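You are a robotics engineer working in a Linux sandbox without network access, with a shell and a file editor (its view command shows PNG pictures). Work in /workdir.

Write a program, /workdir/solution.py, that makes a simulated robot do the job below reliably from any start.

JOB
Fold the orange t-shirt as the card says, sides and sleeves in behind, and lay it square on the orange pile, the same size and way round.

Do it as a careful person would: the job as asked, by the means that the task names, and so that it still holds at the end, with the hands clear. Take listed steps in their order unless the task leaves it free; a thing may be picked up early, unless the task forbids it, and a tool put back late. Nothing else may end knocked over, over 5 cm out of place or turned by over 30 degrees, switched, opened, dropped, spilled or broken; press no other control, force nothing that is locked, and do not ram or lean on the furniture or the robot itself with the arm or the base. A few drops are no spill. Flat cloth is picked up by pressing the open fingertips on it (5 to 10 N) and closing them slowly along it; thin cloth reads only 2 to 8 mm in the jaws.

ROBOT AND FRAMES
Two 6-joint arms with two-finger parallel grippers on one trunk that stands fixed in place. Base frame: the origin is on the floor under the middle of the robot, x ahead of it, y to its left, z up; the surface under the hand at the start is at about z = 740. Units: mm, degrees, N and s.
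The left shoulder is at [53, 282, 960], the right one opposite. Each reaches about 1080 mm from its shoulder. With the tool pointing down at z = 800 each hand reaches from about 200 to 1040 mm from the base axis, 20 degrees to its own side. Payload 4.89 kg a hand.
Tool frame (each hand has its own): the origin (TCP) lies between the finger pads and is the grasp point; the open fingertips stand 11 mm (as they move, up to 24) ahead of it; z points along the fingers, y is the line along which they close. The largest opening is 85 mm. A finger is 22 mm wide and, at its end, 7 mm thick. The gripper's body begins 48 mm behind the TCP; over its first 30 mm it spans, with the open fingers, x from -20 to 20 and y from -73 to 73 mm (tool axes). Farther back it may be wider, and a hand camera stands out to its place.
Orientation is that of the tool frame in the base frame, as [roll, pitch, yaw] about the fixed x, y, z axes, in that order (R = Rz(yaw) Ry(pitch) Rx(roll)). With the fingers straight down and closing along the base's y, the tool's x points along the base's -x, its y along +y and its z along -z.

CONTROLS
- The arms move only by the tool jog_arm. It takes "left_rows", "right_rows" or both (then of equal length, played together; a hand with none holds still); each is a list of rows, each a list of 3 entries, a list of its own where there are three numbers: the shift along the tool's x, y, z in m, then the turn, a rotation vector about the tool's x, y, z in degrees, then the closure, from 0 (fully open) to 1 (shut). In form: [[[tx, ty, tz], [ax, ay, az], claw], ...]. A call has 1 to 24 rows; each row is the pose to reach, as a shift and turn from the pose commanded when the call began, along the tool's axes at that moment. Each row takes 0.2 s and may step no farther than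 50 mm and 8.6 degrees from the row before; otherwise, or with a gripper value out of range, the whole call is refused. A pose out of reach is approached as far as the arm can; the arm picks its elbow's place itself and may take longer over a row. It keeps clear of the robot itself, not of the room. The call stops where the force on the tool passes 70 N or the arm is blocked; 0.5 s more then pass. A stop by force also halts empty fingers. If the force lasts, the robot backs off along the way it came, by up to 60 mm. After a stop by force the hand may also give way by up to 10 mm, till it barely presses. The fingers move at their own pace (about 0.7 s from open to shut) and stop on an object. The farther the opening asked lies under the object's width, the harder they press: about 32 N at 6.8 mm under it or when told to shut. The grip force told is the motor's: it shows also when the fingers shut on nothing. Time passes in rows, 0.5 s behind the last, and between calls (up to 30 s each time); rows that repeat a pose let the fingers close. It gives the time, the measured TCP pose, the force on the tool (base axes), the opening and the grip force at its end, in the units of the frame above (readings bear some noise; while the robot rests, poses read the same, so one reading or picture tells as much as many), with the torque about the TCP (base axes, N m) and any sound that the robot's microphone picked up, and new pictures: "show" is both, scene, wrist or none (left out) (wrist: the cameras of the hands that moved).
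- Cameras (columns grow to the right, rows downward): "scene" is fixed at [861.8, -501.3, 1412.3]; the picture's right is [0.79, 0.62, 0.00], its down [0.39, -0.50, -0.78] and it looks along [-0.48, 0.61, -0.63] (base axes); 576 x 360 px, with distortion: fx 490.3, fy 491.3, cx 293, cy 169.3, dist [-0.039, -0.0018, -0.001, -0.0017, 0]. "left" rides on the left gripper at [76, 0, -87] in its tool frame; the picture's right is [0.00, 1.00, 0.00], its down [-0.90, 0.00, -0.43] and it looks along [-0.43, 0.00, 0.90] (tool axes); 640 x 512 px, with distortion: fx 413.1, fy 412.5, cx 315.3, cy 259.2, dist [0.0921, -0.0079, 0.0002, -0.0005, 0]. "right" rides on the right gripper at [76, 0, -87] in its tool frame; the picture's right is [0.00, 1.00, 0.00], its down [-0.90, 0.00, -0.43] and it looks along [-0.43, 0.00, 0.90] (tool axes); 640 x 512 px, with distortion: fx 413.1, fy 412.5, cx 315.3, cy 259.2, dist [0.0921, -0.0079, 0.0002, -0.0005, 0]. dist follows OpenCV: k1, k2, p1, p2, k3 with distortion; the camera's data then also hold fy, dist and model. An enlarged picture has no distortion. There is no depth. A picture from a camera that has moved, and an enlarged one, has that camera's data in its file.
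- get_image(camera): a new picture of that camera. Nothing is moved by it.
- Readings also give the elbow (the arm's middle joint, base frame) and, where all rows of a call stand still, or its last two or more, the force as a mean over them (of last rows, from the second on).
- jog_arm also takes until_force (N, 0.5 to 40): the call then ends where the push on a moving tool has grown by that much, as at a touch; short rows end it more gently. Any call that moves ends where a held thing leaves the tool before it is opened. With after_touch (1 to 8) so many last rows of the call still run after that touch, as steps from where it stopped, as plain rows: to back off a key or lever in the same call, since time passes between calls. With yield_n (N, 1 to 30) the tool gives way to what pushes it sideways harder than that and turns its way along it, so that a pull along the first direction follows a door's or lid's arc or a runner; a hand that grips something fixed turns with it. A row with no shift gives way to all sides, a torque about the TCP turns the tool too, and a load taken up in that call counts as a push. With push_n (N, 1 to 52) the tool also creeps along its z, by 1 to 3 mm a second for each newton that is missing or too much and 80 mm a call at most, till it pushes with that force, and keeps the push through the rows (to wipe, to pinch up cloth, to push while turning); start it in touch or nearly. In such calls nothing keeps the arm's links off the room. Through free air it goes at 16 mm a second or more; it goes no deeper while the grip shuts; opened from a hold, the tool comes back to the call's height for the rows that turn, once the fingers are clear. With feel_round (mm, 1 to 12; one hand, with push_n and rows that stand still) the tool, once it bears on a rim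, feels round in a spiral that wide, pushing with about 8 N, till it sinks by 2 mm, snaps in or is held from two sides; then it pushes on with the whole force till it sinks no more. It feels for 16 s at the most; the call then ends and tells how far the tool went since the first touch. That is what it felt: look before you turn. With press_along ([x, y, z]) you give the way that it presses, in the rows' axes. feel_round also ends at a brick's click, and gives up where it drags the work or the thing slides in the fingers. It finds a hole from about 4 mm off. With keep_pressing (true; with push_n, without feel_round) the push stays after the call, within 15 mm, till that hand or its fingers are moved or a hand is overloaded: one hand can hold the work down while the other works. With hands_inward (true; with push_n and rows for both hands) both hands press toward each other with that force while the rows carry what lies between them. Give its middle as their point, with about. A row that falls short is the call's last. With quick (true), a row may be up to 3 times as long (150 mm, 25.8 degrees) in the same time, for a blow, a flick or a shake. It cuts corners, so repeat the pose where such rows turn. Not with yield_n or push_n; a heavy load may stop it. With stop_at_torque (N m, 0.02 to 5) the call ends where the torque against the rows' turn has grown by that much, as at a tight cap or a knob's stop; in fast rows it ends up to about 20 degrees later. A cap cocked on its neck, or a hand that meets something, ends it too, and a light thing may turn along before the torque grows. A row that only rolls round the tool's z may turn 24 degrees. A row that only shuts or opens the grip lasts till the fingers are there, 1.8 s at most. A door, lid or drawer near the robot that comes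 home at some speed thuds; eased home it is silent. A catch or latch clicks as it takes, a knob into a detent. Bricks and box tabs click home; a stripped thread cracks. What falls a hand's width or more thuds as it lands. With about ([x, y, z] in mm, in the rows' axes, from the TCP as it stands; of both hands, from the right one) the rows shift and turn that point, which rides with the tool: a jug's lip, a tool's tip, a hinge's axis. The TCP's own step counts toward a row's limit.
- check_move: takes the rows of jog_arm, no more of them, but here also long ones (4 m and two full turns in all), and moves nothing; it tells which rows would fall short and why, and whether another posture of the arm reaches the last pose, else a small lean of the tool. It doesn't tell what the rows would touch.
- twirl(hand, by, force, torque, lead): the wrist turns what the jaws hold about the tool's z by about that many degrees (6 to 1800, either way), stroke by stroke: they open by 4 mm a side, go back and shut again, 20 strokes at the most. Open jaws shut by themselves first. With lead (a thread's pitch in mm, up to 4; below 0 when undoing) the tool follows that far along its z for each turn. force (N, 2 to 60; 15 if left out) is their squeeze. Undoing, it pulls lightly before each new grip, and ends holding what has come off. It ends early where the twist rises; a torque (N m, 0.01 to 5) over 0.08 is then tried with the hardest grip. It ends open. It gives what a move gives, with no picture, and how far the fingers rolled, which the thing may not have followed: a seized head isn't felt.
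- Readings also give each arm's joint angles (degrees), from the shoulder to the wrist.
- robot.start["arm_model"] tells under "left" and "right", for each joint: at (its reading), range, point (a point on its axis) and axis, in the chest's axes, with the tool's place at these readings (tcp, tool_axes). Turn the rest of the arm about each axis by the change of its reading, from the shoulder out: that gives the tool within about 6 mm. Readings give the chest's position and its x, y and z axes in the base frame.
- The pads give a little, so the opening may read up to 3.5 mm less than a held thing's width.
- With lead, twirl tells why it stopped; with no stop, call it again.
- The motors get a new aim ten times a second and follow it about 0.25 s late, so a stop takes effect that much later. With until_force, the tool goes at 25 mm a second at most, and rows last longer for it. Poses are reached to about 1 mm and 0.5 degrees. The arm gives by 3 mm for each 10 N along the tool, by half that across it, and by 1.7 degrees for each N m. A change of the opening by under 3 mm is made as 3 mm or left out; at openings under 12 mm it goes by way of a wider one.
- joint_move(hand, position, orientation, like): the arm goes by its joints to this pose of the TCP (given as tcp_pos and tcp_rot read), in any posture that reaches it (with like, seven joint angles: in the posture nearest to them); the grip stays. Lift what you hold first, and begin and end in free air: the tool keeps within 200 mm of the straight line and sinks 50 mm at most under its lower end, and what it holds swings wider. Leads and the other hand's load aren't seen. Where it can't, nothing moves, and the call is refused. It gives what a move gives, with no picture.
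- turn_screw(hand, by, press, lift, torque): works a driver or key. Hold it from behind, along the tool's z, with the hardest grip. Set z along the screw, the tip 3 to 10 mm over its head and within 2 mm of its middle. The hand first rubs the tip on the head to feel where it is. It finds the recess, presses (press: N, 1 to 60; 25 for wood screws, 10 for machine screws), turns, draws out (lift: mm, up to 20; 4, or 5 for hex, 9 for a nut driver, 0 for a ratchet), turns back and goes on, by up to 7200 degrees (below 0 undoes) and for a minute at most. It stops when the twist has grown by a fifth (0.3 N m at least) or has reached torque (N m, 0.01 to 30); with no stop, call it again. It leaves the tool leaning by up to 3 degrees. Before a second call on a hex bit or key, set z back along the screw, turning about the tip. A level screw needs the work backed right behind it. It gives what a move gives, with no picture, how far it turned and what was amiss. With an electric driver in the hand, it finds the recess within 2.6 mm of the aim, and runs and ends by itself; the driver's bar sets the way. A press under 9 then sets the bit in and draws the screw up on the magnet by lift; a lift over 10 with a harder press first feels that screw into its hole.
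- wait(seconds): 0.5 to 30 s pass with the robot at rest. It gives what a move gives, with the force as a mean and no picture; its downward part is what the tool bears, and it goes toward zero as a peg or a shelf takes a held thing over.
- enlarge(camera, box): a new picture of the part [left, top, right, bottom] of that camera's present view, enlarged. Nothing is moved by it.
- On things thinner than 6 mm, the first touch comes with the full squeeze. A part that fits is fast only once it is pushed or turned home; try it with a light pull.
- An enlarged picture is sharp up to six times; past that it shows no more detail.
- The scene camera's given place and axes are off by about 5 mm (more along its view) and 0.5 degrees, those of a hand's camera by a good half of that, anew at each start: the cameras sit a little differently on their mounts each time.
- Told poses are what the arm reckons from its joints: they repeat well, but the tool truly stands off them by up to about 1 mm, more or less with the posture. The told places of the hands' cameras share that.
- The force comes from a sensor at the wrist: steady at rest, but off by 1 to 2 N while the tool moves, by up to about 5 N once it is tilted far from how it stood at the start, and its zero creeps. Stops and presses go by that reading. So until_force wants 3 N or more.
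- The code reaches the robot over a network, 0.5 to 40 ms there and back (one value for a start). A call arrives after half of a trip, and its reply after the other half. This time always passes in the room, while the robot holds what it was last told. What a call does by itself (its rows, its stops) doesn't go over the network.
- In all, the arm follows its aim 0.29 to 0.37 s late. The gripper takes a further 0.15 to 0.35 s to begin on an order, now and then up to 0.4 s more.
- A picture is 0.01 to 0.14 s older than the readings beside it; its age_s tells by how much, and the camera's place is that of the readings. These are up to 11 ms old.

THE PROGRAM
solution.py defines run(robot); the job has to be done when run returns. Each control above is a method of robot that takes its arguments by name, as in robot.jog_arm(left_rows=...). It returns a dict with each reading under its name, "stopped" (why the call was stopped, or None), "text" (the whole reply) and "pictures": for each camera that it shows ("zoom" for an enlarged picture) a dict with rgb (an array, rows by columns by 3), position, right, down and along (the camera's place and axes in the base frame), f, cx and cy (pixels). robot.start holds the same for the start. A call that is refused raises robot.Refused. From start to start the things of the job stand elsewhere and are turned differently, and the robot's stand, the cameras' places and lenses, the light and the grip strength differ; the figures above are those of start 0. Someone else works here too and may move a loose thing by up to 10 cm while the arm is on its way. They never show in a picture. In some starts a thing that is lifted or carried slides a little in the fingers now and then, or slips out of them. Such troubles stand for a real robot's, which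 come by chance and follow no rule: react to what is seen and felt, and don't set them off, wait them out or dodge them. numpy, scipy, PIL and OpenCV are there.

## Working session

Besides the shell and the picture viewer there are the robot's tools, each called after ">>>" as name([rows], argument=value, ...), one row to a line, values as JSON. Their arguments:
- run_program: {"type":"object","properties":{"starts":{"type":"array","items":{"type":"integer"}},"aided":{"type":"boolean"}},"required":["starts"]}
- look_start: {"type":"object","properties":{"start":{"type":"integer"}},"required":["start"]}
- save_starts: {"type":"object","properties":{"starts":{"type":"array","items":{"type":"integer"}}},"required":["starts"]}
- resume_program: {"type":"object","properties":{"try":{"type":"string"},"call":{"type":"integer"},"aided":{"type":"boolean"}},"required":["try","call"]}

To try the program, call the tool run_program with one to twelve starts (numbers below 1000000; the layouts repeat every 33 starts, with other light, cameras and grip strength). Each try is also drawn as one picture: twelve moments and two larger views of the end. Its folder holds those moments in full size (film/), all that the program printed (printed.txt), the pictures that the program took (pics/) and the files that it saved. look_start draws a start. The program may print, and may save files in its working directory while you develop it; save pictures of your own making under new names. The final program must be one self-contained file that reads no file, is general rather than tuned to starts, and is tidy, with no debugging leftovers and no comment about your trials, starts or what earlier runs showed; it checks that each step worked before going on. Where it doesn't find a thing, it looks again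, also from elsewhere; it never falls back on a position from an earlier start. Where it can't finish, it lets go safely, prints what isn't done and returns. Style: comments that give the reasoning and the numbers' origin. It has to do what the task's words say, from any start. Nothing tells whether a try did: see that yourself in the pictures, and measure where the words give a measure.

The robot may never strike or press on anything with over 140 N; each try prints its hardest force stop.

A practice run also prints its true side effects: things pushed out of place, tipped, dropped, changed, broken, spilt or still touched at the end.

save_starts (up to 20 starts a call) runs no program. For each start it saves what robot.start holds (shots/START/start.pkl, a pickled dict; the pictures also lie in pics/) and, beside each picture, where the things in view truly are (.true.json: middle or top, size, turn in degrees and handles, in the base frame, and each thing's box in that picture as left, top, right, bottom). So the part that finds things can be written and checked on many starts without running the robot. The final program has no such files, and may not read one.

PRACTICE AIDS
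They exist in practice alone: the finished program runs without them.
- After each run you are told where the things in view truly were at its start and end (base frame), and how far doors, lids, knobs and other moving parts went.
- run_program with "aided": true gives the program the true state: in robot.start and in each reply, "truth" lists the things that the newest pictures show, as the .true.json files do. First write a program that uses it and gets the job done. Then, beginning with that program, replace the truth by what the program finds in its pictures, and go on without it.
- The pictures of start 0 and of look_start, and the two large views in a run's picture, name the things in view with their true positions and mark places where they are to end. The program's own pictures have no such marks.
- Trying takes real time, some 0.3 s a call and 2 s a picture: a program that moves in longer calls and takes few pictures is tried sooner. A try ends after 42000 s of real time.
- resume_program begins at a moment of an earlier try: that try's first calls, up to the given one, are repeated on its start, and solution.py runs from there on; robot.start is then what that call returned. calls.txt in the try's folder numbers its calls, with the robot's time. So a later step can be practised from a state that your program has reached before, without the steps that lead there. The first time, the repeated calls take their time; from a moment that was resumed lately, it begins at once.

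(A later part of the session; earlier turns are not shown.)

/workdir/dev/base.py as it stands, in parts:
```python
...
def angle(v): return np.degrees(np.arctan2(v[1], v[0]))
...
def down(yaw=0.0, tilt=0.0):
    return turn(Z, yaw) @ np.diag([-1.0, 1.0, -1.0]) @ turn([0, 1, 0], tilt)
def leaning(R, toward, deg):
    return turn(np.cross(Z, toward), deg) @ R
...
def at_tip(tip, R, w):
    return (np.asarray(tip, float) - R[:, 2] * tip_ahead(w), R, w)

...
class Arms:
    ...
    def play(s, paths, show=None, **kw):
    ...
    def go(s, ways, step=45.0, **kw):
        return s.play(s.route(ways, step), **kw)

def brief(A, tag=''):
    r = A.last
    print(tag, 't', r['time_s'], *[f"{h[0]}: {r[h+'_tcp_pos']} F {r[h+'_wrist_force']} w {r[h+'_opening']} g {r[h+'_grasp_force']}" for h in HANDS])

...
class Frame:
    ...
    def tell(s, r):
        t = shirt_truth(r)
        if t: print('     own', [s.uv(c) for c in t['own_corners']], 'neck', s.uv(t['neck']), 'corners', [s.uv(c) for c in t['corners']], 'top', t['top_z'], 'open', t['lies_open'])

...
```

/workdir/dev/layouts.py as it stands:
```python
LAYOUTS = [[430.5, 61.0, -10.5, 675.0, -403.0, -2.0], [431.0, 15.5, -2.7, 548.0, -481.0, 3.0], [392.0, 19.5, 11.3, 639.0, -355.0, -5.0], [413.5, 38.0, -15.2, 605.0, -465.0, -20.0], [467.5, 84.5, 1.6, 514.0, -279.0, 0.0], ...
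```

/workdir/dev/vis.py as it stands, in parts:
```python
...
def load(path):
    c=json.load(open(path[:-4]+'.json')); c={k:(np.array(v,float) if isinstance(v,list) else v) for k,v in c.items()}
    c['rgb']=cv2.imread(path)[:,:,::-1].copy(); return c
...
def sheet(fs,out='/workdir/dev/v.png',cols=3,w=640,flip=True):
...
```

```bash
cd /workdir; diff <(cat dev/base.py) solution.py; cat runs/011_start0/calls.txt; cat runs/011_start0/printed.txt; ls runs/011_start0/pics; cat dev/vis.py; cat dev/layouts.py
```

```text
173a174,183
> 
> def run(robot):
>     A = Arms(robot)
>     F = Frame([430.5, 61], angle([426.5, -79]))
>     side_fold(A, F, 1, show='wrist')
>     look(A, F, 250)
>     side_fold(A, F, -1, show='wrist')
>     look(A, F, 250)
>     hem_fold(A, F, show='wrist')
>     look(A, F, 330, H=330)
1 3.9 s jog_arm
2 7.1 s jog_arm
3 10.9 s jog_arm
4 13.8 s jog_arm
5 17.2 s jog_arm
6 17.2 s get_image
7 20.3 s jog_arm
8 23.5 s jog_arm
9 27.3 s jog_arm
10 29.3 s jog_arm
11 32.9 s jog_arm
12 32.9 s get_image
13 36.6 s jog_arm
14 39.8 s jog_arm
15 44.5 s jog_arm
16 46.5 s jog_arm
17 49.4 s jog_arm
18 49.4 s get_image
hover t 3.9 l: [808.0, 253.4, 767.9] F [-0.1, 0.0, 1.0] w 33.6 g 0.1 r: [476.3, 221.1, 768.6] F [-0.5, -0.3, 1.1] w 30.4 g 0.1
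shut t 7.1 l: [805.2, 238.4, 765.9] F [0.4, 1.8, 6.8] w 1.7 g 31.9 r: [474.2, 208.0, 765.4] F [0.1, 0.8, 5.9] w 1.7 g 31.9
     own [[-3, -161, 2], [1, 151, 5], [346, 243, 1], [343, -251, 3]] neck [433, 1, 2] corners [[353, 236, 1], [0, 152, 1], [-3, -161, 2], [343, -251, 3]] top 752.0 open 1.0
over t 10.9 l: [749.8, -57.8, 772.8] F [-1.2, 0.0, -0.1] w 1.7 g 31.5 r: [451.4, 85.7, 773.1] F [0.4, -0.8, 0.5] w 1.7 g 31.8
     own [[-3, -162, 2], [1, 38, 13], [345, -49, 8], [344, -250, 3]] neck [431, 4, 2] corners [[423, 91, 12], [-3, 93, 6], [-3, -162, 2], [344, -250, 3]] top 764.0 open 0.8
free t 13.8 l: [743.2, -92.8, 843.1] F [-0.6, 0.0, -0.6] w 19.5 g 0.0 r: [445.0, 50.6, 841.6] F [-0.2, 0.2, -0.2] w 19.5 g 0.1
     own [[-3, -162, 2], [4, 28, 16], [342, -48, 11], [344, -250, 3]] neck [431, 4, 2] corners [[423, 92, 12], [-3, 94, 4], [-3, -162, 2], [344, -250, 3]] top 766.0 open 0.8
     own [[-3, -162, 2], [4, 28, 16], [342, -48, 11], [344, -250, 3]] neck [431, 4, 2] corners [[423, 92, 12], [-3, 94, 4], [-3, -162, 2], [344, -250, 3]] top 766.0 open 0.8
hover t 20.3 l: [415.7, -105.7, 769.9] F [-0.5, 0.3, 0.9] w 29.6 g 0.1 r: [713.9, -253.8, 768.3] F [0.0, 0.0, 0.9] w 34.4 g 0.1
shut t 23.5 l: [419.0, -92.0, 765.8] F [-0.7, -2.1, 5.8] w 0.8 g 31.6 r: [716.9, -238.4, 765.2] F [-0.4, -1.9, 5.6] w 1.7 g 32.1
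     own [[-2, -156, 1], [5, 27, 16], [340, -49, 11], [343, -243, 1]] neck [430, 2, 2] corners [[423, 91, 11], [-4, 94, 5], [-2, -156, 1], [350, -235, 1]] top 766.0 open 0.8
over t 27.3 l: [440.5, 30.8, 772.5] F [0.0, -1.4, 1.4] w 0.8 g 32.0 r: [770.7, 56.0, 774.3] F [-0.9, 0.0, 0.9] w 1.7 g 31.6
     own [[-1, -44, 11], [5, 27, 16], [336, -40, 15], [342, 47, 10]] neck [429, 1, 2] corners [[423, 90, 11], [-3, 94, 4], [-3, -93, 15], [422, -90, 6]] top 766.0 open 0.55
   !! right hand out of reach, approached as far as the arm can: row 6 (row 6: joint 3 at its end (1 is at the shoulder); short by 22.0 mm and 0.0 degrees)
free t 29.3 l: [445.9, 63.7, 810.2] F [0.3, -0.7, 1.0] w 19.5 g 0.1 r: [775.1, 86.0, 790.3] F [-0.1, -0.2, 0.4] w 19.5 g 0.1
     own [[1, -42, 16], [5, 27, 16], [337, -42, 14], [338, 47, 15]] neck [429, 1, 2] corners [[423, 92, 9], [-4, 94, 4], [-1, -100, 12], [422, -91, 5]] top 770.0 open 0.56
     own [[1, -42, 16], [5, 27, 16], [337, -42, 14], [338, 47, 15]] neck [429, 1, 2] corners [[423, 92, 9], [-4, 94, 4], [-1, -100, 12], [422, -91, 5]] top 770.0 open 0.56
hover t 36.6 l: [443.5, 132.7, 770.9] F [-0.1, -0.2, 0.4] w 31.9 g 0.0 r: [417.6, -10.0, 770.6] F [0.0, -0.2, 1.1] w 31.5 g 0.0
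shut t 39.8 l: [458.5, 128.8, 766.8] F [-2.0, 1.0, 5.8] w 3.1 g 32.3 r: [432.3, -12.2, 766.2] F [-3.0, -0.3, 6.8] w 6.1 g 2.7
     own [[17, -44, 22], [12, 30, 17], [337, -42, 14], [338, 47, 15]] neck [429, 1, 2] corners [[423, 92, 9], [21, 94, 1], [13, -95, 12], [422, -91, 5]] top 770.0 open 0.54
   !! left hand out of reach, approached as far as the arm can: row 20 (row 20: joint 3 at its end (1 is at the shoulder); short by 17.0 mm and 0.0 degrees)
over t 44.5 l: [839.5, 60.0, 791.7] F [-0.1, 0.2, 0.5] w 2.7 g 31.6 r: [826.2, -85.6, 781.3] F [-0.9, 0.7, 0.7] w 3.1 g 31.3
     own [[422, -46, 33], [415, 35, 26], [343, -45, 11], [346, 45, 9]] neck [431, 3, 2] corners [[423, 93, 8], [220, 77, 18], [233, -98, 16], [427, -88, 3]] top 781.0 open 0.28
   !! left hand out of reach, approached as far as the arm can: row 7 (row 7: joint 3 at its end (1 is at the shoulder); short by 22.0 mm and 0.0 degrees)
   !! right hand out of reach, approached as far as the arm can: row 7 (row 7: joint 3 at its end (1 is at the shoulder); short by 32.0 mm and 0.0 degrees)
free t 46.5 l: [868.3, 56.1, 841.7] F [-0.2, -0.2, 0.1] w 19.9 g 0.1 r: [857.8, -92.0, 819.1] F [0.0, -0.2, 0.3] w 19.9 g 0.0
     own [[436, -44, 6], [418, 29, 4], [343, -44, 12], [346, 45, 9]] neck [432, 3, 2] corners [[423, 94, 7], [220, 77, 16], [233, -98, 16], [435, -87, 18]] top 779.0 open 0.28
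   !! left hand out of reach, approached as far as the arm can: row 6 (row 6: joint 3 at its end (1 is at the shoulder); short by 13.0 mm and 8.0 degrees)
     own [[436, -44, 6], [418, 29, 4], [343, -44, 12], [346, 45, 9]] neck [432, 3, 2] corners [[423, 94, 7], [220, 77, 16], [233, -98, 16], [435, -87, 18]] top 779.0 open 0.28
000_left.json
000_left.png
000_right.json
000_right.png
000_scene.json
000_scene.png
002_left.json
002_left.png
002_right.json
002_right.png
004_left.json
004_left.png
004_right.json
004_right.png
005_left.json
005_left.png
005_right.json
005_right.png
008_left.json
008_left.png
011_left.json
011_left.png
011_right.json
011_right.png
012_left.json
012_left.png
012_right.json
012_right.png
014_left.json
014_left.png
014_right.json
014_right.png
017_left.json
017_left.png
019_left.json
019_left.png
019_right.json
019_right.png
021_left.json
021_left.png
021_right.json
021_right.png
022_left.json
022_left.png
022_right.json
022_right.png
025_left.json
025_left.png
import numpy as np, cv2, json, glob, sys, os
def load(path):
    c=json.load(open(path[:-4]+'.json')); c={k:(np.array(v,float) if isinstance(v,list) else v) for k,v in c.items()}
    c['rgb']=cv2.imread(path)[:,:,::-1].copy(); return c
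def project(c,P):
    d=np.asarray(P,float)-c['position']; z=d@c['along']; x=d@c['right']/z; y=d@c['down']/z
    k1,k2,p1,p2,k3=c.get('dist',[0]*5); r2=x*x+y*y; g=1+k1*r2+k2*r2*r2+k3*r2**3
    xd=x*g+2*p1*x*y+p2*(r2+2*x*x); yd=y*g+p1*(r2+2*y*y)+2*p2*x*y
    u=c['f']*xd+c['cx']; v=c.get('fy',c['f'])*yd+c['cy']; bad=(z<=0)|(r2>2)
    return np.where(bad,-1e4,u),np.where(bad,-1e4,v)
def ortho(c,ctr,z,half=(300,300),ang=0,s=1.0):
    a=np.radians(ang); U=np.array([np.cos(a),np.sin(a),0]); V=np.array([-np.sin(a),np.cos(a),0])
    uu,vv=np.meshgrid(np.arange(half[0],-half[0],-1/s),np.arange(half[1],-half[1],-1/s),indexing='ij')
    P=np.array([ctr[0],ctr[1],z])+uu[...,None]*U+vv[...,None]*V
    u,v=project(c,P); return cv2.remap(c['rgb'],u.astype('f4'),v.astype('f4'),cv2.INTER_LINEAR)
def sheet(fs,out='/workdir/dev/v.png',cols=3,w=640,flip=True):
    ims=[]
    for f in fs:
        im=cv2.imread(f)
        if flip and 'scene' not in f and 'film' not in f: im=im[::-1,::-1]
        h=int(w*0.8); sc=min(w/im.shape[1],h/im.shape[0]); im=cv2.resize(im,None,fx=sc,fy=sc,interpolation=cv2.INTER_AREA)
        o=np.zeros((h,w,3),'u1'); o[:im.shape[0],:im.shape[1]]=im[:h,:w]
        cv2.putText(o,os.path.basename(f)[:-4],(5,18),0,0.6,(255,255,255),2); ims.append(o)
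    while len(ims)%cols: ims.append(ims[0]*0)
    cv2.imwrite(out,np.vstack([np.hstack(ims[i:i+cols]) for i in range(0,len(ims),cols)]))
if __name__=='__main__':
    run=sorted(glob.glob('/workdir/runs/*'))[-1] if sys.argv[1]=='last' else glob.glob('/workdir/runs/'+sys.argv[1]+'*')[0]
    fs=[f for f in sorted(glob.glob(run+'/pics/*.png')) if not os.path.basename(f).startswith('000')]
    pat=sys.argv[2].split(',') if len(sys.argv)>2 else ['left','right','zoom']
    fs=[f for f in fs if any(p in os.path.basename(f) for p in pat)]
    cols=int(sys.argv[3]) if len(sys.argv)>3 else 3
    print(run,len(fs)); sheet(fs,cols=cols,w=min(640,1600//cols))
LAYOUTS = [[430.5, 61.0, -10.5, 675.0, -403.0, -2.0], [431.0, 15.5, -2.7, 548.0, -481.0, 3.0], [392.0, 19.5, 11.3, 639.0, -355.0, -5.0], [413.5, 38.0, -15.2, 605.0, -465.0, -20.0], [467.5, 84.5, 1.6, 514.0, -279.0, 0.0], [289.0, -52.5, -2.2, 521.0, -560.0, -25.0], [390.0, -38.5, 3.4, 703.0, -498.0, 27.0], [400.0, 43.5, -19.0, 613.0, -468.0, 24.0], [382.5, -22.0, 18.1, 611.0, -407.0, -28.0], [491.0, -74.5, -1.6, 595.0, -422.0, 9.0], [339.0, 110.5, -16.4, 494.0, -372.0, -10.0], [398.5, 93.0, 7.1, 624.0, -365.0, -13.0], [412.0, -5.5, 9.7, 581.0, -365.0, 0.0], [321.5, 64.5, 2.2, 646.0, -420.0, 2.0], [433.0, 98.0, -16.5, 509.0, -365.0, -7.0], [356.0, 8.5, 8.5, 557.0, -437.0, 5.0], [415.5, -23.5, -5.7, 659.0, -474.0, 11.0], [376.5, -41.5, -1.5, 531.0, -477.0, 20.0], [498.5, 82.5, 2.3, 599.0, -353.0, -5.0], [424.0, -111.5, 12.7, 547.0, -443.0, -23.0], [418.0, -68.5, 1.8, 606.0, -448.0, 16.0], [334.0, 84.0, 11.5, 523.0, -271.0, 17.0], [415.5, -46.5, -0.9, 653.0, -503.0, 26.0], [437.0, 127.0, -18.4, 530.0, -362.0, 4.0], [405.5, 76.5, 12.7, 584.0, -357.0, -8.0], [521.0, 83.0, 7.6, 711.0, -395.0, 19.0], [391.0, -35.0, -3.4, 558.0, -450.0, -5.0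], [452.5, -73.5, 0.2, 600.0, -395.0, 10.0], [427.5, 40.5, 5.7, 676.0, -395.0, 0.0], [378.5, 135.5, 10.8, 521.0, -348.0, 24.0], [381.0, 74.0, -3.8, 519.0, -397.0, -21.0], [324.5, 146.0, -7.4, 604.0, -409.0, 27.0], [486.0, -104.5, 3.4, 805.0, -470.0, 19.0]]
```

```bash
cd /workdir; python3 -c "
import sys; sys.path.insert(0,'dev')
from vis import *
sheet(['runs/011_start0/pics/'+f for f in ['008_left.png','017_left.png','021_left.png','021_right.png','022_left.png','025_left.png']],cols=3,w=600)
"; ls runs/011_start0 runs/011_start0/film; cat runs/011_start0/pics/021_left.json
```

```text
runs/011_start0:
calls.txt
film
film.png
pics
printed.txt
solution.py

runs/011_start0/film:
00_0s.png
01_7s.png
02_7s.png
03_14s.png
04_20s.png
05_27s.png
06_27s.png
07_33s.png
08_40s.png
09_47s.png
10_47s.png
11_49s.png
{"position": [874.8, 130.7, 875.1], "right": [0.9513, -0.1732, -0.255], "down": [-0.0531, -0.907, 0.4178], "along": [-0.3036, -0.3839, -0.872], "f": 413.1, "cx": 315.3, "cy": 259.2, "fy": 412.5, "dist": [0.0921, -0.0079, 0.0002, -0.0005, 0], "model": "radial", "age_s": 0.113}
```

View /workdir/dev/v.png

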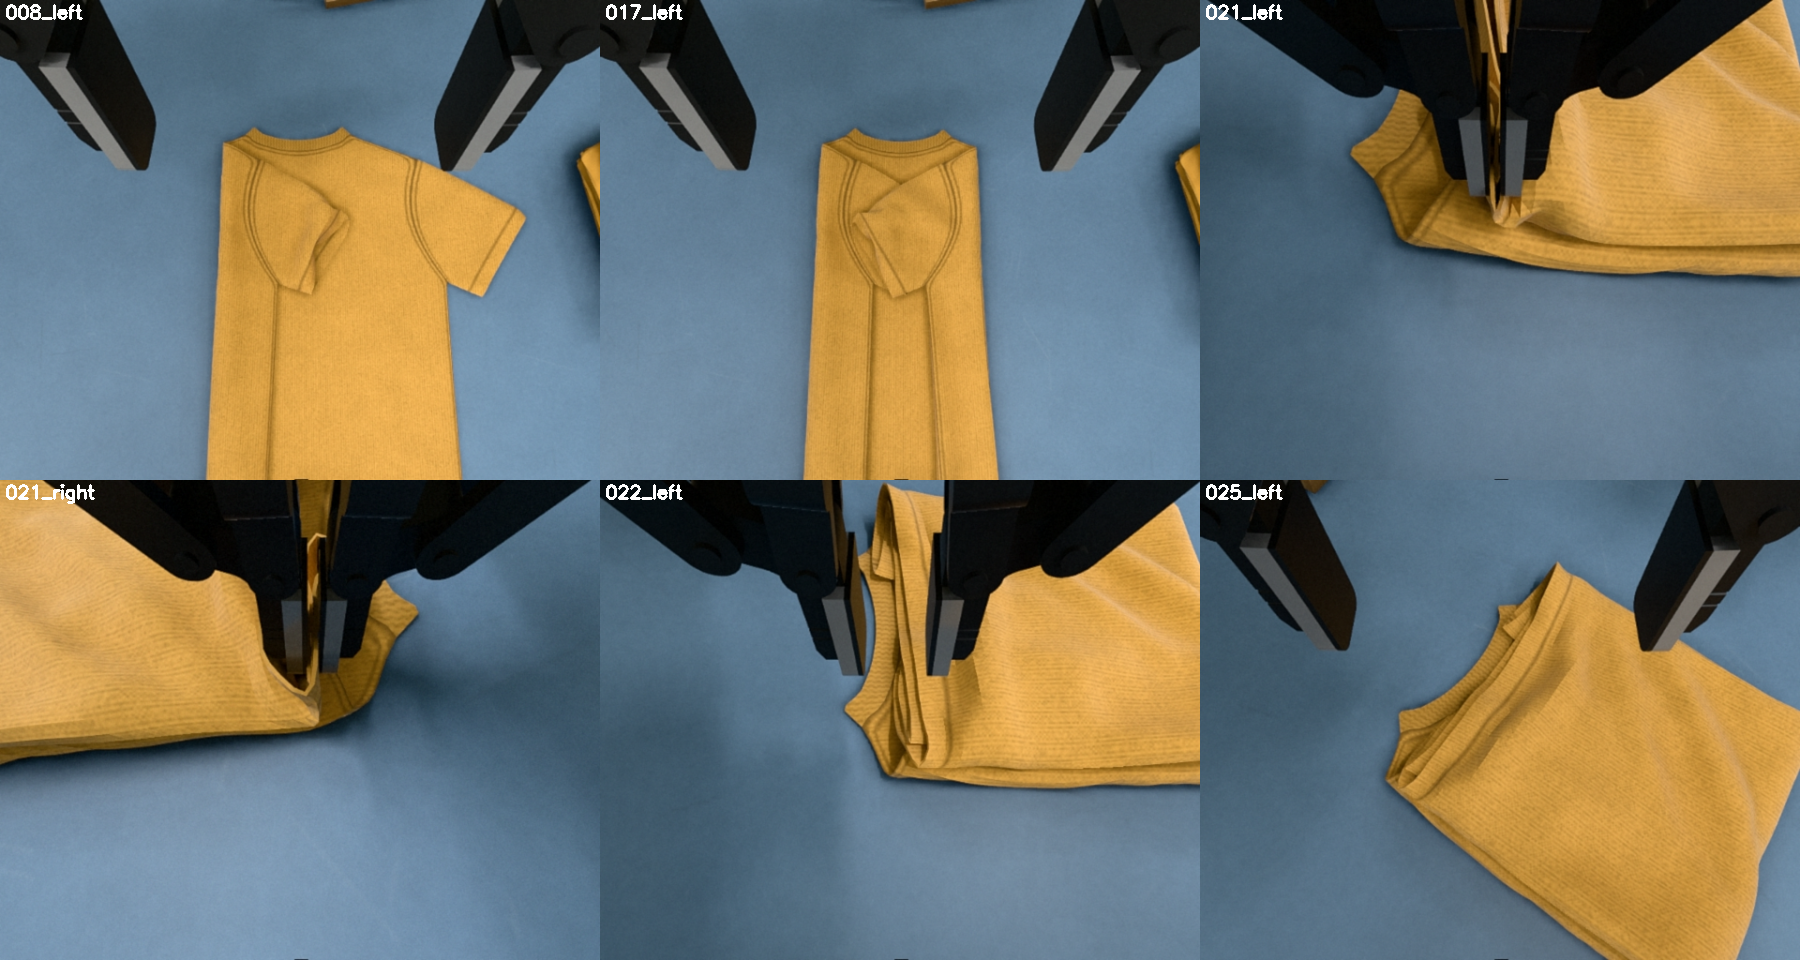

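View /workdir/start0/pics/000_scene.png

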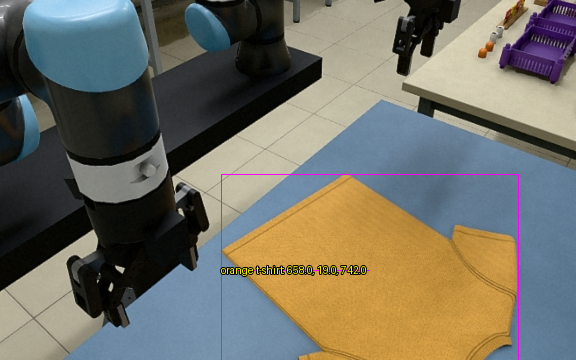

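```bash
cd /workdir; python3 - <<'E'
import json,glob
for f in sorted(glob.glob('shots/0/pics/*.true.json')):
    T=json.load(open(f)); T=T['things'] if isinstance(T,dict) else T
    for t in T: print(f[-20:],t)
E
cat dev/base.py > solution.py; cat >> solution.py <<'E'

def run(robot):
    A = Arms(robot)
    F = Frame([430.5, 61], angle([426.5, -79]))
    h = 'right'
    A.go({'left': [(np.array([520, 380, 1000.]), down(), 85)]})
    R0 = down(F.yaw + 90)
    A.go({h: [(F(150, -60, 200), R0, 50)]})
    e = F(224, -2); out = -F.U; bite = 30; lean = 25
    th = np.radians(lean); R = leaning(R0, out, lean); P = []
    for w in list(np.linspace(50, 8, 8)) + [0, 0, 0]:
        g = max(w, 6)
        mid = e - out * bite + out * g / 2 * np.cos(th) + Z * (3.5 + (7 + g / 2) * np.sin(th))
        P.append(at_tip(mid, R, g)[:2] + (w,))
    A.go({h: [(P[0][0] + z * Z, *P[0][1:]) for z in (60, 14, 0)]}, step=[45, 30, 14], show='wrist'); brief(A, 'hover')
    A.play({h: [P[0]] * 3 + P}, push_n=7, show='wrist'); brief(A, 'shut'); F.tell(A.last)
    g = e - out * bite
    ways = [at_tip(g + F.U * a + Z * z, leaning(R0, out, l), 0) for a, z, l in ((5, 50, 20), (40, 130, 10), (100, 200, 0), (130, 290, 0))]
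    A.go({h: ways}, step=30, show='both'); brief(A, 'up'); F.tell(A.last)
    # the left hand looks at it
    A.go({'left': [(np.array([500, 380, 1000.]), down(-60, -35), 85)]}, show='wrist')
    Pf = Frame([675, -403], -2.0); top = 62
    R1 = down(Pf.yaw - 90)
    A.go({h: [at_tip(Pf(0, 100, 310), down(0), 0), at_tip(Pf(150, 0, 290), R1, 0)]}, step=30, show='both'); brief(A, 'turned'); F.tell(A.last)
    A.go({'left': [(np.array([600, 0, 1050.]), down(-90, -20), 85)]}, show='wrist')
    ways = [at_tip(Pf(a, 0, top + z), leaning(R1, -Pf.U, l), 0) for a, z, l in ((150, 170, 0), (90, 150, 10), (20, 110, 25), (-40, 60, 40), (-85, 20, 45))]
    A.go({h: ways}, step=20, show='both'); brief(A, 'laid'); Pf.tell(A.last)
    robot.get_image(camera='left')
    R = ways[-1][1]
    A.go({h: [at_tip(Pf(-85 - a, 0, top + 20 + z), R, 30) for a, z in ((1, 0), (2, 0), (3, 0), (50, 0), (70, 80))]}, step=[9, 9, 9, 14, 35], show='wrist'); brief(A, 'free'); Pf.tell(A.last)
    robot.get_image(camera='left')
    A.go({'left': [(np.array([520, 380, 1000.]), down(), 85)]})
    R = down(Pf.yaw, 15)
    A.go({h: [(Pf(-40, 0, 400) - R @ np.array([76, 0, -87.]), R, 85)]}, show='wrist'); Pf.tell(A.last)
    print(A.last.get('truth'))
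E
```

```text
s/000_left.true.json {'name': 'orange t-shirt', 'centre': [658.0, 19.0, 742.0], 'corners': [[817.0, 246.0, 743.0], [461.0, 225.0, 742.0], [400.0, -103.0, 742.0], [725.0, -250.0, 743.0]], 'top_z': 748.0, 'own_corners': [[400.0, -103.0, 742.0], [461.0, 225.0, 742.0], [817.0, 246.0, 743.0], [725.0, -250.0, 743.0]], 'lies_open': 1.0, 'neck': [857.0, -18.0, 742.0], 'box': [-24, -12, 314, 429]}
s/000_left.true.json {'name': 'folded orange t-shirt', 'centre': [675.0, -403.0, 792.0], 'size': [189.0, 229.0, 21.0], 'yaw': -92.0, 'tilt': 0, 'foot_top_z': [782.0, 802.0]}
s/000_left.true.json {'name': 'folded orange t-shirt', 'centre': [681.0, -399.0, 771.0], 'size': [189.0, 229.0, 21.0], 'yaw': -91.0, 'tilt': 0, 'foot_top_z': [758.0, 783.0]}
s/000_left.true.json {'name': 'folded orange t-shirt', 'centre': [675.0, -407.0, 750.0], 'size': [189.0, 229.0, 21.0], 'yaw': -94.0, 'tilt': 0, 'foot_top_z': [738.0, 762.0]}
/000_right.true.json {'name': 'orange t-shirt', 'centre': [658.0, 19.0, 742.0], 'corners': [[817.0, 246.0, 743.0], [461.0, 225.0, 742.0], [400.0, -103.0, 742.0], [725.0, -250.0, 743.0]], 'top_z': 748.0, 'own_corners': [[400.0, -103.0, 742.0], [461.0, 225.0, 742.0], [817.0, 246.0, 743.0], [725.0, -250.0, 743.0]], 'lies_open': 1.0, 'neck': [857.0, -18.0, 742.0], 'box': [387, -12, 654, 459]}
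/000_right.true.json {'name': 'folded orange t-shirt', 'centre': [675.0, -403.0, 792.0], 'size': [189.0, 229.0, 21.0], 'yaw': -92.0, 'tilt': 0, 'foot_top_z': [782.0, 802.0], 'box': [93, 192, 330, 426]}
/000_right.true.json {'name': 'folded orange t-shirt', 'centre': [681.0, -399.0, 771.0], 'size': [189.0, 229.0, 21.0], 'yaw': -91.0, 'tilt': 0, 'foot_top_z': [758.0, 783.0], 'box': [121, 186, 335, 396]}
/000_right.true.json {'name': 'folded orange t-shirt', 'centre': [675.0, -407.0, 750.0], 'size': [189.0, 229.0, 21.0], 'yaw': -94.0, 'tilt': 0, 'foot_top_z': [738.0, 762.0], 'box': [122, 171, 329, 201]}
/000_scene.true.json {'name': 'orange t-shirt', 'centre': [658.0, 19.0, 742.0], 'corners': [[817.0, 246.0, 743.0], [461.0, 225.0, 742.0], [400.0, -103.0, 742.0], [725.0, -250.0, 743.0]], 'top_z': 748.0, 'own_corners': [[400.0, -103.0, 742.0], [461.0, 225.0, 742.0], [817.0, 246.0, 743.0], [725.0, -250.0, 743.0]], 'lies_open': 1.0, 'neck': [857.0, -18.0, 742.0], 'box': [221, 174, 518, 364]}
/000_scene.true.json {'name': 'folded orange t-shirt', 'centre': [675.0, -403.0, 792.0], 'size': [189.0, 229.0, 21.0], 'yaw': -92.0, 'tilt': 0, 'foot_top_z': [782.0, 802.0]}
/000_scene.true.json {'name': 'folded orange t-shirt', 'centre': [681.0, -399.0, 771.0], 'size': [189.0, 229.0, 21.0], 'yaw': -91.0, 'tilt': 0, 'foot_top_z': [758.0, 783.0]}
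/000_scene.true.json {'name': 'folded orange t-shirt', 'centre': [675.0, -407.0, 750.0], 'size': [189.0, 229.0, 21.0], 'yaw': -94.0, 'tilt': 0, 'foot_top_z': [738.0, 762.0]}
```

>>> resume_program(try="runs/011_start0", call=16, aided=true)

```text
start 0: the program ran to its end; ended at 88 s after 14 calls; force stops 0; side effects: none; picture: runs/012_start0/film.png
truly, at the start (base frame, mm): orange t-shirt middle [658.0, 19.0, 742.0], its own corners (two of the hem, then the upper outer ends) [[400.0, -103.0, 742.0], [461.0, 225.0, 742.0], [817.0, 246.0, 743.0], [725.0, -250.0, 743.0]], the middle of its top edge [857.0, -18.0, 742.0], 100% lying open; folded orange t-shirt middle [675.0, -403.0, 792.0], turned -92.0 degrees; folded orange t-shirt middle [681.0, -399.0, 771.0], turned -91.0 degrees; folded orange t-shirt middle [675.0, -407.0, 750.0], turned -94.0 degrees
truly, at the end (base frame, mm): orange t-shirt middle [679.0, -405.0, 821.0], its own corners (two of the hem, then the upper outer ends) [[769.0, -342.0, 804.0], [766.0, -471.0, 809.0], [719.0, -369.0, 834.0], [718.0, -453.0, 824.0]], the middle of its top edge [773.0, -434.0, 811.0], 25% lying open; folded orange t-shirt middle [675.0, -403.0, 792.0], turned -92.0 degrees; folded orange t-shirt middle [681.0, -399.0, 771.0], turned -91.0 degrees; folded orange t-shirt middle [675.0, -407.0, 750.0], turned -94.0 degrees
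.1] w 85.3 g 0.1 r: [669.1, 15.3, 767.6] F [-2.5, 0.2, 4.6] w 7.6 g 6.1
     own [[435, -46, 6], [418, 30, 4], [343, -44, 12], [346, 45, 10]] neck [432, 3, 2] corners [[423, 94, 7], [232, 79, 12], [231, -93, 16], [434, -87, 18]] top 779.0 open 0.27
up t 62.1 l: [519.6, 379.2, 1000.0] F [-0.4, -0.5, -0.2] w 85.3 g 0.0 r: [807.2, -11.6, 1053.5] F [-0.8, 0.4, -1.1] w 6.3 g 2.9
     own [[418, -66, 77], [394, 38, 95], [375, -35, 165], [376, 32, 161]] neck [386, 10, 97] corners [[456, -13, 133], [434, 61, 112], [344, 64, 275], [360, -89, 271]] top 1053.0 open 0.11
turned t 69.8 l: [500.9, 380.4, 1000.4] F [-1.0, -0.5, 1.3] w 85.3 g 0.1 r: [825.6, -408.0, 1053.8] F [0.1, -0.2, 0.1] w 4.0 g 31.6
     own [[425, -333, 77], [457, -444, 92], [476, -356, 160], [489, -429, 157]] neck [482, -405, 98] corners [[537, -427, 105], [483, -303, 269], [409, -392, 131], [465, -464, 254]] top 1055.0 open 0.11
laid t 78.0 l: [600.6, 0.5, 1049.9] F [0.5, -0.9, 1.1] w 85.3 g 0.1 r: [573.2, -400.2, 839.2] F [1.6, 1.0, 2.6] w 4.0 g 31.5
     own [[91, 64, 64], [93, -64, 71], [42, 34, 95], [44, -49, 85]] neck [99, -27, 75] corners [[94, 73, 78], [-80, 87, 78], [-91, -71, 88], [106, -80, 73]] top 849.0 open 0.24
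free t 80.6 l: [600.6, 0.5, 1049.8] F [0.2, -0.3, 0.8] w 85.3 g 0.0 r: [502.9, -397.2, 918.0] F [-0.2, -0.4, 1.9] w 30.0 g 0.0
     own [[92, 64, 64], [93, -65, 69], [43, 36, 94], [45, -48, 84]] neck [99, -28, 71] corners [[110, 61, 87], [-80, 89, 74], [-91, -71, 86], [106, -82, 70]] top 849.0 open 0.25
     own [[92, 64, 64], [93, -65, 69], [43, 36, 94], [45, -48, 84]] neck [99, -28, 71] corners [[110, 61, 87], [-80, 89, 74], [-91, -71, 86], [106, -82, 70]] top 849.0 open 0.25
[{'name': 'orange t-shirt', 'centre': [679.0, -405.0, 821.0], 'corners': [[787.0, -346.0, 827.0], [598.0, -311.0, 814.0], [582.0, -471.0, 826.0], [778.0, -489.0, 810.0]], 'top_z': 849.0, 'own_corners': [[769.0, -342.0, 804.0], [766.0, -471.0, 809.0], [719.0, -369.0, 834.0], [718.0, -453.0, 824.0]], 'lies_open': 0.25, 'neck': [773.0, -434.0, 811.0]}, {'name': 'folded orange t-shirt', 'centre': [675.0, -403.0, 792.0], 'size': [189.0, 229.0, 21.0], 'yaw': -92.0, 'tilt': 0, 'foot_top_z': [782.0, 802.0]}, {'name': 'folded orange t-shirt', 'centre': [681.0, -399.0, 771.0], 'size': [189.0, 229.0, 21.0], 'yaw': -91.0, 'tilt': 0, 'foot_top_z': [758.0, 783.0]}, {'name': 'folded orange t-shirt', 'centre': [675.0, -407.0, 750.0], 'size': [189.0, 229.0, 21.0], 'yaw': -94.0, 'tilt': 0, 'foot_top_z': [738.0, 762.0]}]
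```

```bash
cd /workdir; head -5 runs/012_start0/printed.txt; python3 dev/vis.py last left,right,scene 4
```

```text
hover t 54.6 l: [519.6, 379.2, 1000.1] F [-0.5, 0.0, -0.2] w 85.3 g 0.0 r: [648.9, 18.8, 776.0] F [0.0, 0.6, 1.6] w 50.0 g 0.0
shut t 58.0 l: [519.5, 379.2, 1000.1] F [-0.5, -0.3, 0.1] w 85.3 g 0.1 r: [669.1, 15.3, 767.6] F [-2.5, 0.2, 4.6] w 7.6 g 6.1
     own [[435, -46, 6], [418, 30, 4], [343, -44, 12], [346, 45, 10]] neck [432, 3, 2] corners [[423, 94, 7], [232, 79, 12], [231, -93, 16], [434, -87, 18]] top 779.0 open 0.27
up t 62.1 l: [519.6, 379.2, 1000.0] F [-0.4, -0.5, -0.2] w 85.3 g 0.0 r: [807.2, -11.6, 1053.5] F [-0.8, 0.4, -1.1] w 6.3 g 2.9
     own [[418, -66, 77], [394, 38, 95], [375, -35, 165], [376, 32, 161]] neck [386, 10, 97] corners [[456, -13, 133], [434, 61, 112], [344, 64, 275], [360, -89, 271]] top 1053.0 open 0.11
/workdir/runs/012_start0 16
```

View /workdir/dev/v.png

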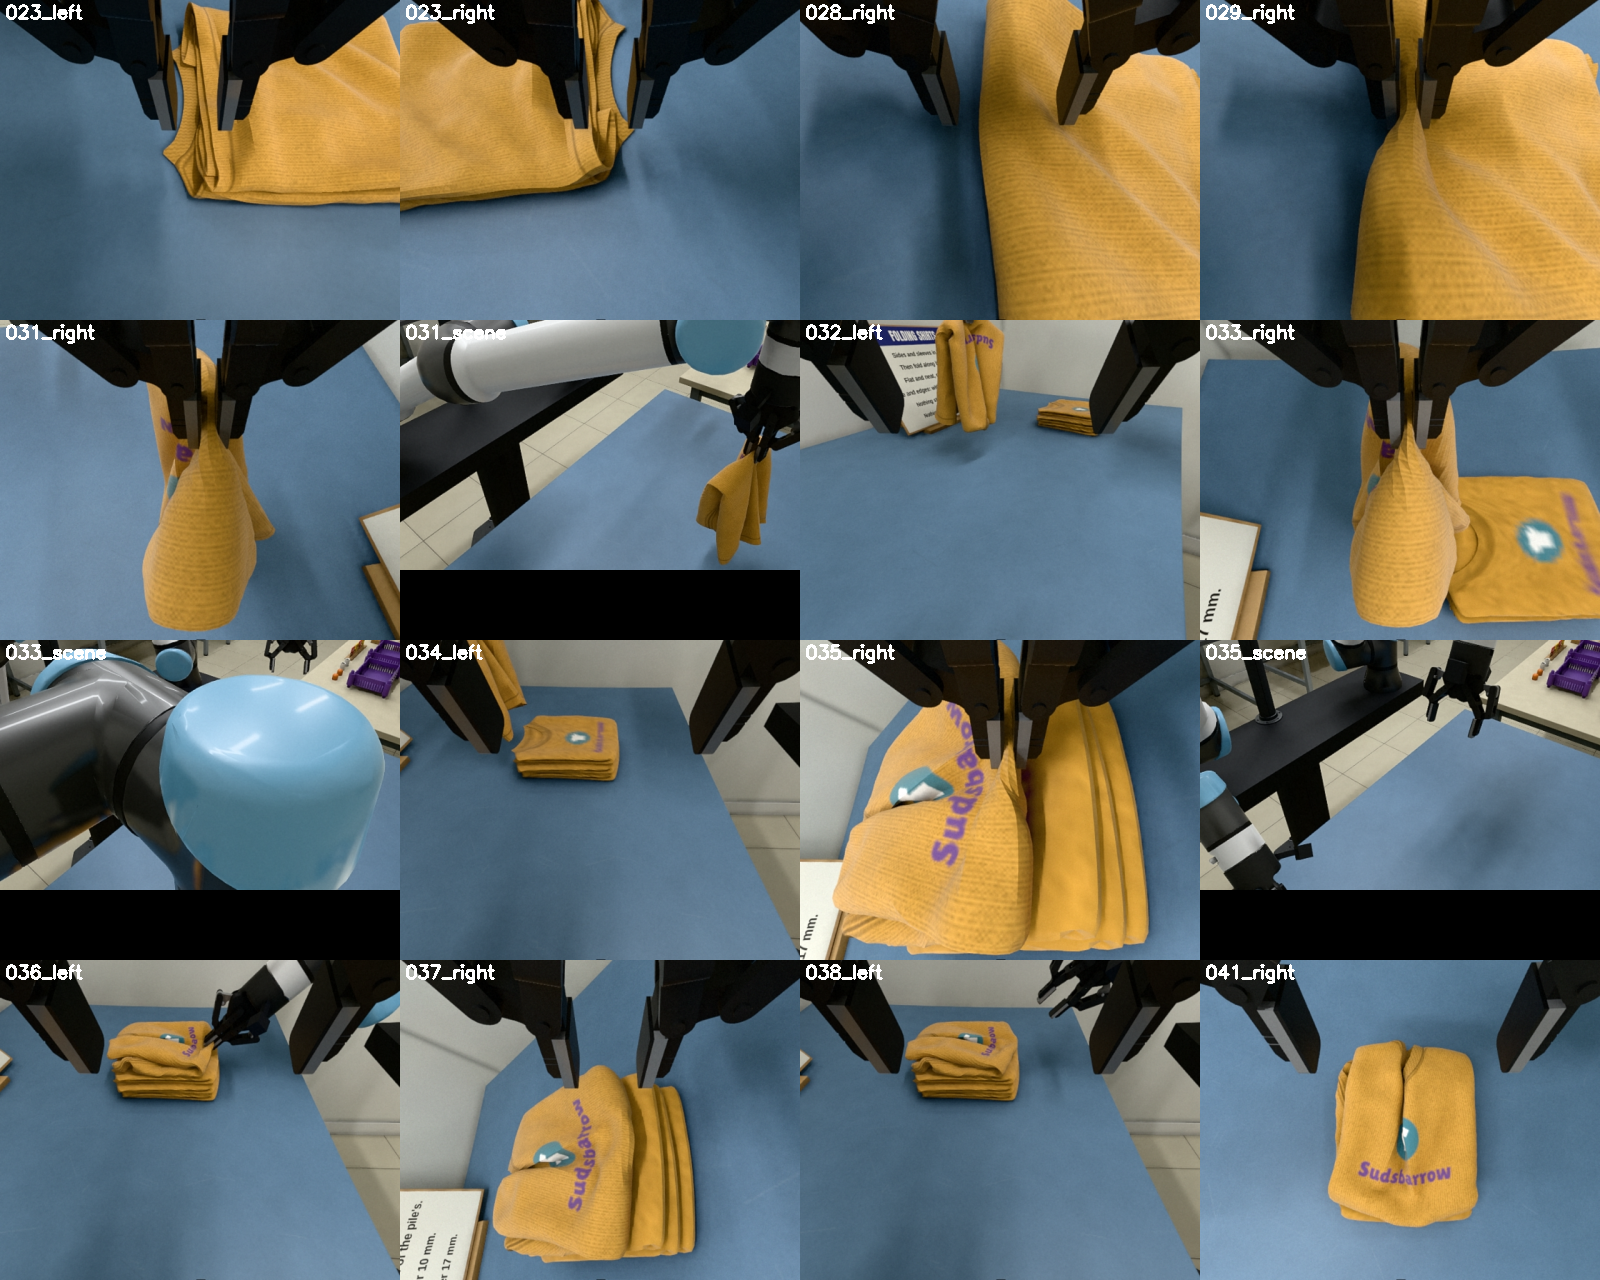

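View /workdir/runs/012_start0/film.png

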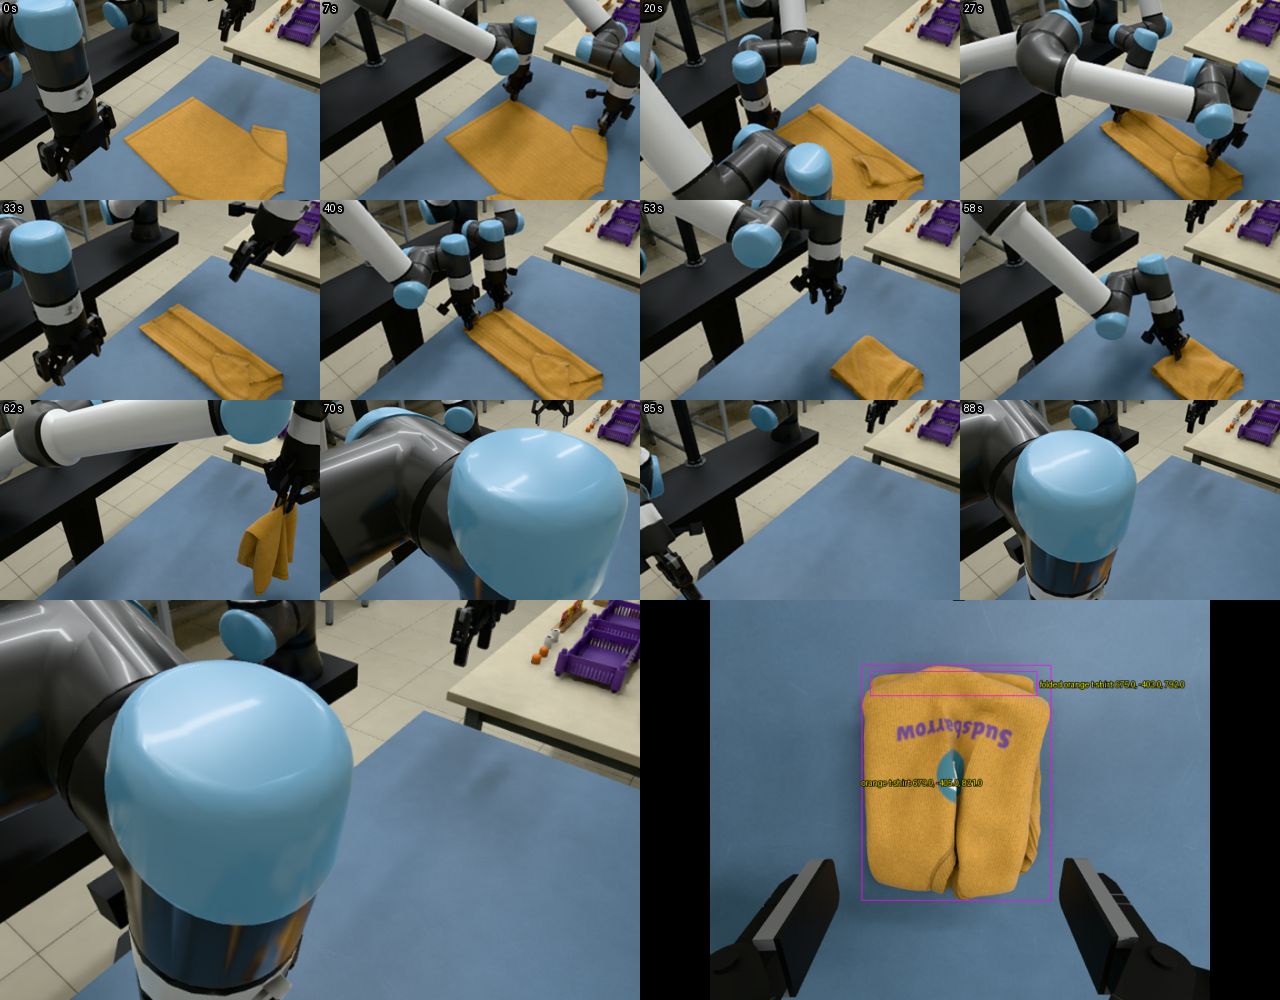

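```bash
cd /workdir; python3 - <<'E'
import pickle,json
import numpy as np
for k in (0,5,32):
    s=pickle.load(open(f'shots/{k}/start.pkl','rb'))
    if k==0:
        print([x for x in s.keys()])
        print(json.dumps(s['arm_model'],default=lambda o:o.tolist()))
    print(k,s['chest position'] if 'chest position' in s else None, s['left_joint angles'], s['left_tcp_pos'], s['right_joint angles'], s['right_tcp_pos'])
E
python3 -c "
import json; d=json.load(open('/workdir/runs/008_start0/checks.json')); print(type(d),len(d)); print(str(d[0] if isinstance(d,list) else list(d.items())[0])[:800])"
```

```text
['stopped', 'text', 'time_s', 'left_tcp_pos', 'left_tcp_rot', 'left_wrist_force', 'left_ft_torque', 'left_opening', 'left_grasp_force', 'left_joint angles', 'left_elbow', 'right_tcp_pos', 'right_tcp_rot', 'right_wrist_force', 'right_ft_torque', 'right_opening', 'right_grasp_force', 'right_joint angles', 'right_elbow', 'chest position', 'chest axes', 'pictures', 'arm_model']
{"left": {"at": [2.76, 3.61, 0.0, 103.74, 107.37, 89.99, 2.76], "range": [[-170.0, 170.0], [-95.0, 112.0], [0.0, 0.0], [2.0, 164.0], [-66.0, 273.0], [-170.0, 170.0], [-175.0, 175.0]], "point": [[60.0, 420.0, 0.0], [53.4, 282.2, 0.0], [53.4, 282.2, 0.0], [86.4, 411.7, 424.2], [460.1, 393.7, 307.2], [454.0, 266.8, 307.2], [553.9, 262.0, 207.3]], "axis": [[0.0, 0.0, -1.0], [0.0482, 0.9988, 0.0], [0.0, 0.0, 0.0], [0.0482, 0.9988, 0.0], [-0.0482, -0.9988, 0.0], [0.9988, -0.0482, 0.0003], [-0.0003, 0.0002, 1.0]], "slides": [false, false, false, false, false, false, false], "tcp": [554.0, 262.0, 65.2], "tool_axes": [[-1.0, 0.0001, -0.0003], [0.0001, 1.0, -0.0002], [0.0003, -0.0002, -1.0]]}, "right": {"at": [-5.0, 2.83, 0.0, 109.27, 112.05, 89.99, -5.09], "range": [[-170.0, 170.0], [-95.0, 112.0], [0.0, 0.0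], [2.0, 164.0], [-66.0, 273.0], [-170.0, 170.0], [-175.0, 175.0]], "point": [[60.0, -420.0, 0.0], [72.0, -282.5, 0.0], [72.0, -282.5, 0.0], [81.5, -414.9, 424.5], [443.3, -446.5, 277.0], [454.4, -320.0, 277.0], [553.9, -328.7, 177.0]], "axis": [[0.0, 0.0, 1.0], [0.0872, 0.9962, 0.0], [0.0, 0.0, 0.0], [0.0872, 0.9962, 0.0], [-0.0872, -0.9962, 0.0], [-0.9962, 0.0872, 0.0007], [-0.0007, 0.0002, -1.0]], "slides": [false, false, false, false, false, false, false], "tcp": [553.8, -328.7, 34.9], "tool_axes": [[-1.0, -0.0015, 0.0007], [-0.0015, 1.0, 0.0002], [-0.0007, 0.0002, -1.0]]}}
0 [0.1, 0.1, 960.1] [2.8, 3.6, 0.0, 103.7, 107.4, 90.0, 2.8] [554.0, 261.9, 1025.2] [-5.0, 2.8, 0.0, 109.3, 112.1, 90.0, -5.1] [553.9, -328.9, 995.0]
5 [0.2, -0.1, 960.2] [20.7, 15.8, 0.0, 96.7, 112.5, 90.0, 20.7] [552.7, 90.7, 976.7] [-9.8, -9.0, 0.0, 117.6, 108.6, 89.9, -9.9] [481.9, -356.7, 1012.9]
32 [-0.0, 0.1, 960.1] [9.3, 16.7, 0.0, 82.5, 99.2, 90.0, 9.3] [639.8, 188.8, 1062.3] [-8.9, 19.4, 0.0, 80.0, 99.4, 90.1, -8.9] [701.0, -385.5, 1054.8]
<class 'list'> 528
{'P': {'left': [[[802.7157425245795, 231.01600223765993, 863.5685424949238], [[-0.9832549075639546, 0.18223552549214744, 0.0], [0.18223552549214744, 0.9832549075639546, 0.0], [0.0, 0.0, -1.0]], 24], [[802.7157425245795, 231.01600223765993, 765.5685424949238], [[-0.9832549075639546, 0.18223552549214744, 0.0], [0.18223552549214744, 0.9832549075639546, 0.0], [0.0, 0.0, -1.0]], 24], [[797.3549751959614, 202.091890048572, 820.1136115996469], [[-0.9832549075639546, 0.18223552549214744, 0.0], [0.18223552549214744, 0.9832549075639546, 0.0], [0.0, 0.0, -1.0]], 0], [[788.6836070616841, 155.30537435523541, 859.5135869265619], [[-0.9832549075639546, 0.18223552549214744, 0.0], [0.18223552549214744, 0.9832549075639546, 0.0], [0.0, 0.0, -1.0]], 0],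 [[776.8382979046945, 91.39380536357838, 874.780278266313
```

```bash
cd /workdir; python3 - <<'E'
import sys; sys.path.insert(0,'dev')
import numpy as np
from layouts import LAYOUTS
def hd(a): return np.array([np.cos(np.radians(a)),np.sin(np.radians(a))])
B=np.array([60,420])
for k,(hx,hy,yaw,px,py,ph) in enumerate(LAYOUTS):
    U,V=hd(ph),hd(ph+90); c=np.array([px,py])
    d=lambda u,v:np.linalg.norm(c+u*U+v*V-B)
    a=c+80*V-B
    print(k,[px,py,ph],'NL %4.0f  FL %4.0f  NR %4.0f  FR %4.0f'%(d(-100,80),d(115,80),d(-100,-80),d(115,-80)),'bearing rel. pile %4.0f'%(np.degrees(np.arctan2(a[1],a[0]))-ph))
E
```

```text
0 [675.0, -403.0, -2.0] NL  903  FL 1046  NR 1035  FR 1162 bearing rel. pile  -48
1 [548.0, -481.0, 3.0] NL  911  FL 1011  NR 1061  FR 1148 bearing rel. pile  -62
2 [639.0, -355.0, -5.0] NL  841  FL  994  NR  969  FR 1104 bearing rel. pile  -45
3 [605.0, -465.0, -20.0] NL  911  FL 1088  NR 1018  FR 1179 bearing rel. pile  -35
4 [514.0, -279.0, 0.0] NL  713  FL  841  NR  856  FR  965 bearing rel. pile  -54
5 [521.0, -560.0, -25.0] NL  955  FL 1128  NR 1065  FR 1223 bearing rel. pile  -36
6 [703.0, -498.0, 27.0] NL 1031  FL 1065  NR 1191  FR 1220 bearing rel. pile  -81
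7 [613.0, -468.0, 24.0] NL  957  FL  991  NR 1117  FR 1146 bearing rel. pile  -81
8 [611.0, -407.0, -28.0] NL  868  FL 1064  NR  951  FR 1133 bearing rel. pile  -24
9 [595.0, -422.0, 9.0] NL  886  FL  980  NR 1039  FR 1119 bearing rel. pile  -65
10 [494.0, -372.0, -10.0] NL  779  FL  923  NR  912  FR 1038 bearing rel. pile  -48
11 [624.0, -365.0, -13.0] NL  839  FL 1009  NR  953  FR 1106 bearing rel. pile  -38
12 [581.0, -365.0, 0.0] NL  821  FL  949  NR  962  FR 1074 bearing rel. pile  -54
13 [646.0, -420.0, 2.0] NL  904  FL 1029  NR 1045  FR 1155 bearing rel. pile  -54
14 [509.0, -365.0, -7.0] NL  781  FL  920  NR  918  FR 1038 bearing rel. pile  -50
15 [557.0, -437.0, 5.0] NL  878  FL  977  NR 1028  FR 1114 bearing rel. pile  -63
16 [659.0, -474.0, 11.0] NL  966  FL 1056  NR 1118  FR 1197 bearing rel. pile  -65
17 [531.0, -477.0, 20.0] NL  925  FL  957  NR 1085  FR 1113 bearing rel. pile  -82
18 [599.0, -353.0, -5.0] NL  817  FL  965  NR  948  FR 1078 bearing rel. pile  -47
19 [547.0, -443.0, -23.0] NL  863  FL 1042  NR  968  FR 1131 bearing rel. pile  -34
20 [606.0, -448.0, 16.0] NL  924  FL  990  NR 1081  FR 1138 bearing rel. pile  -72
21 [523.0, -271.0, 17.0] NL  730  FL  800  NR  887  FR  946 bearing rel. pile  -71
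22 [653.0, -503.0, 26.0] NL 1010  FL 1038  NR 1170  FR 1195 bearing rel. pile  -83
23 [530.0, -362.0, 4.0] NL  797  FL  904  NR  947  FR 1038 bearing rel. pile  -61
24 [584.0, -357.0, -8.0] NL  811  FL  965  NR  938  FR 1074 bearing rel. pile  -45
25 [711.0, -395.0, 19.0] NL  937  FL 1015  NR 1092  FR 1160 bearing rel. pile  -69
26 [558.0, -450.0, -5.0] NL  880  FL 1012  NR 1019  FR 1135 bearing rel. pile  -52
27 [600.0, -395.0, 10.0] NL  866  FL  960  NR 1019  FR 1099 bearing rel. pile  -64
28 [676.0, -395.0, 0.0] NL  898  FL 1037  NR 1033  FR 1156 bearing rel. pile  -50
29 [521.0, -348.0, 24.0] NL  809  FL  839  NR  969  FR  995 bearing rel. pile  -82
30 [519.0, -397.0, -21.0] NL  809  FL  984  NR  920  FR 1077 bearing rel. pile  -36
31 [604.0, -409.0, 27.0] NL  906  FL  933  NR 1066  FR 1089 bearing rel. pile  -83
32 [805.0, -470.0, 19.0] NL 1052  FL 1135  NR 1206  FR 1279 bearing rel. pile  -68
```

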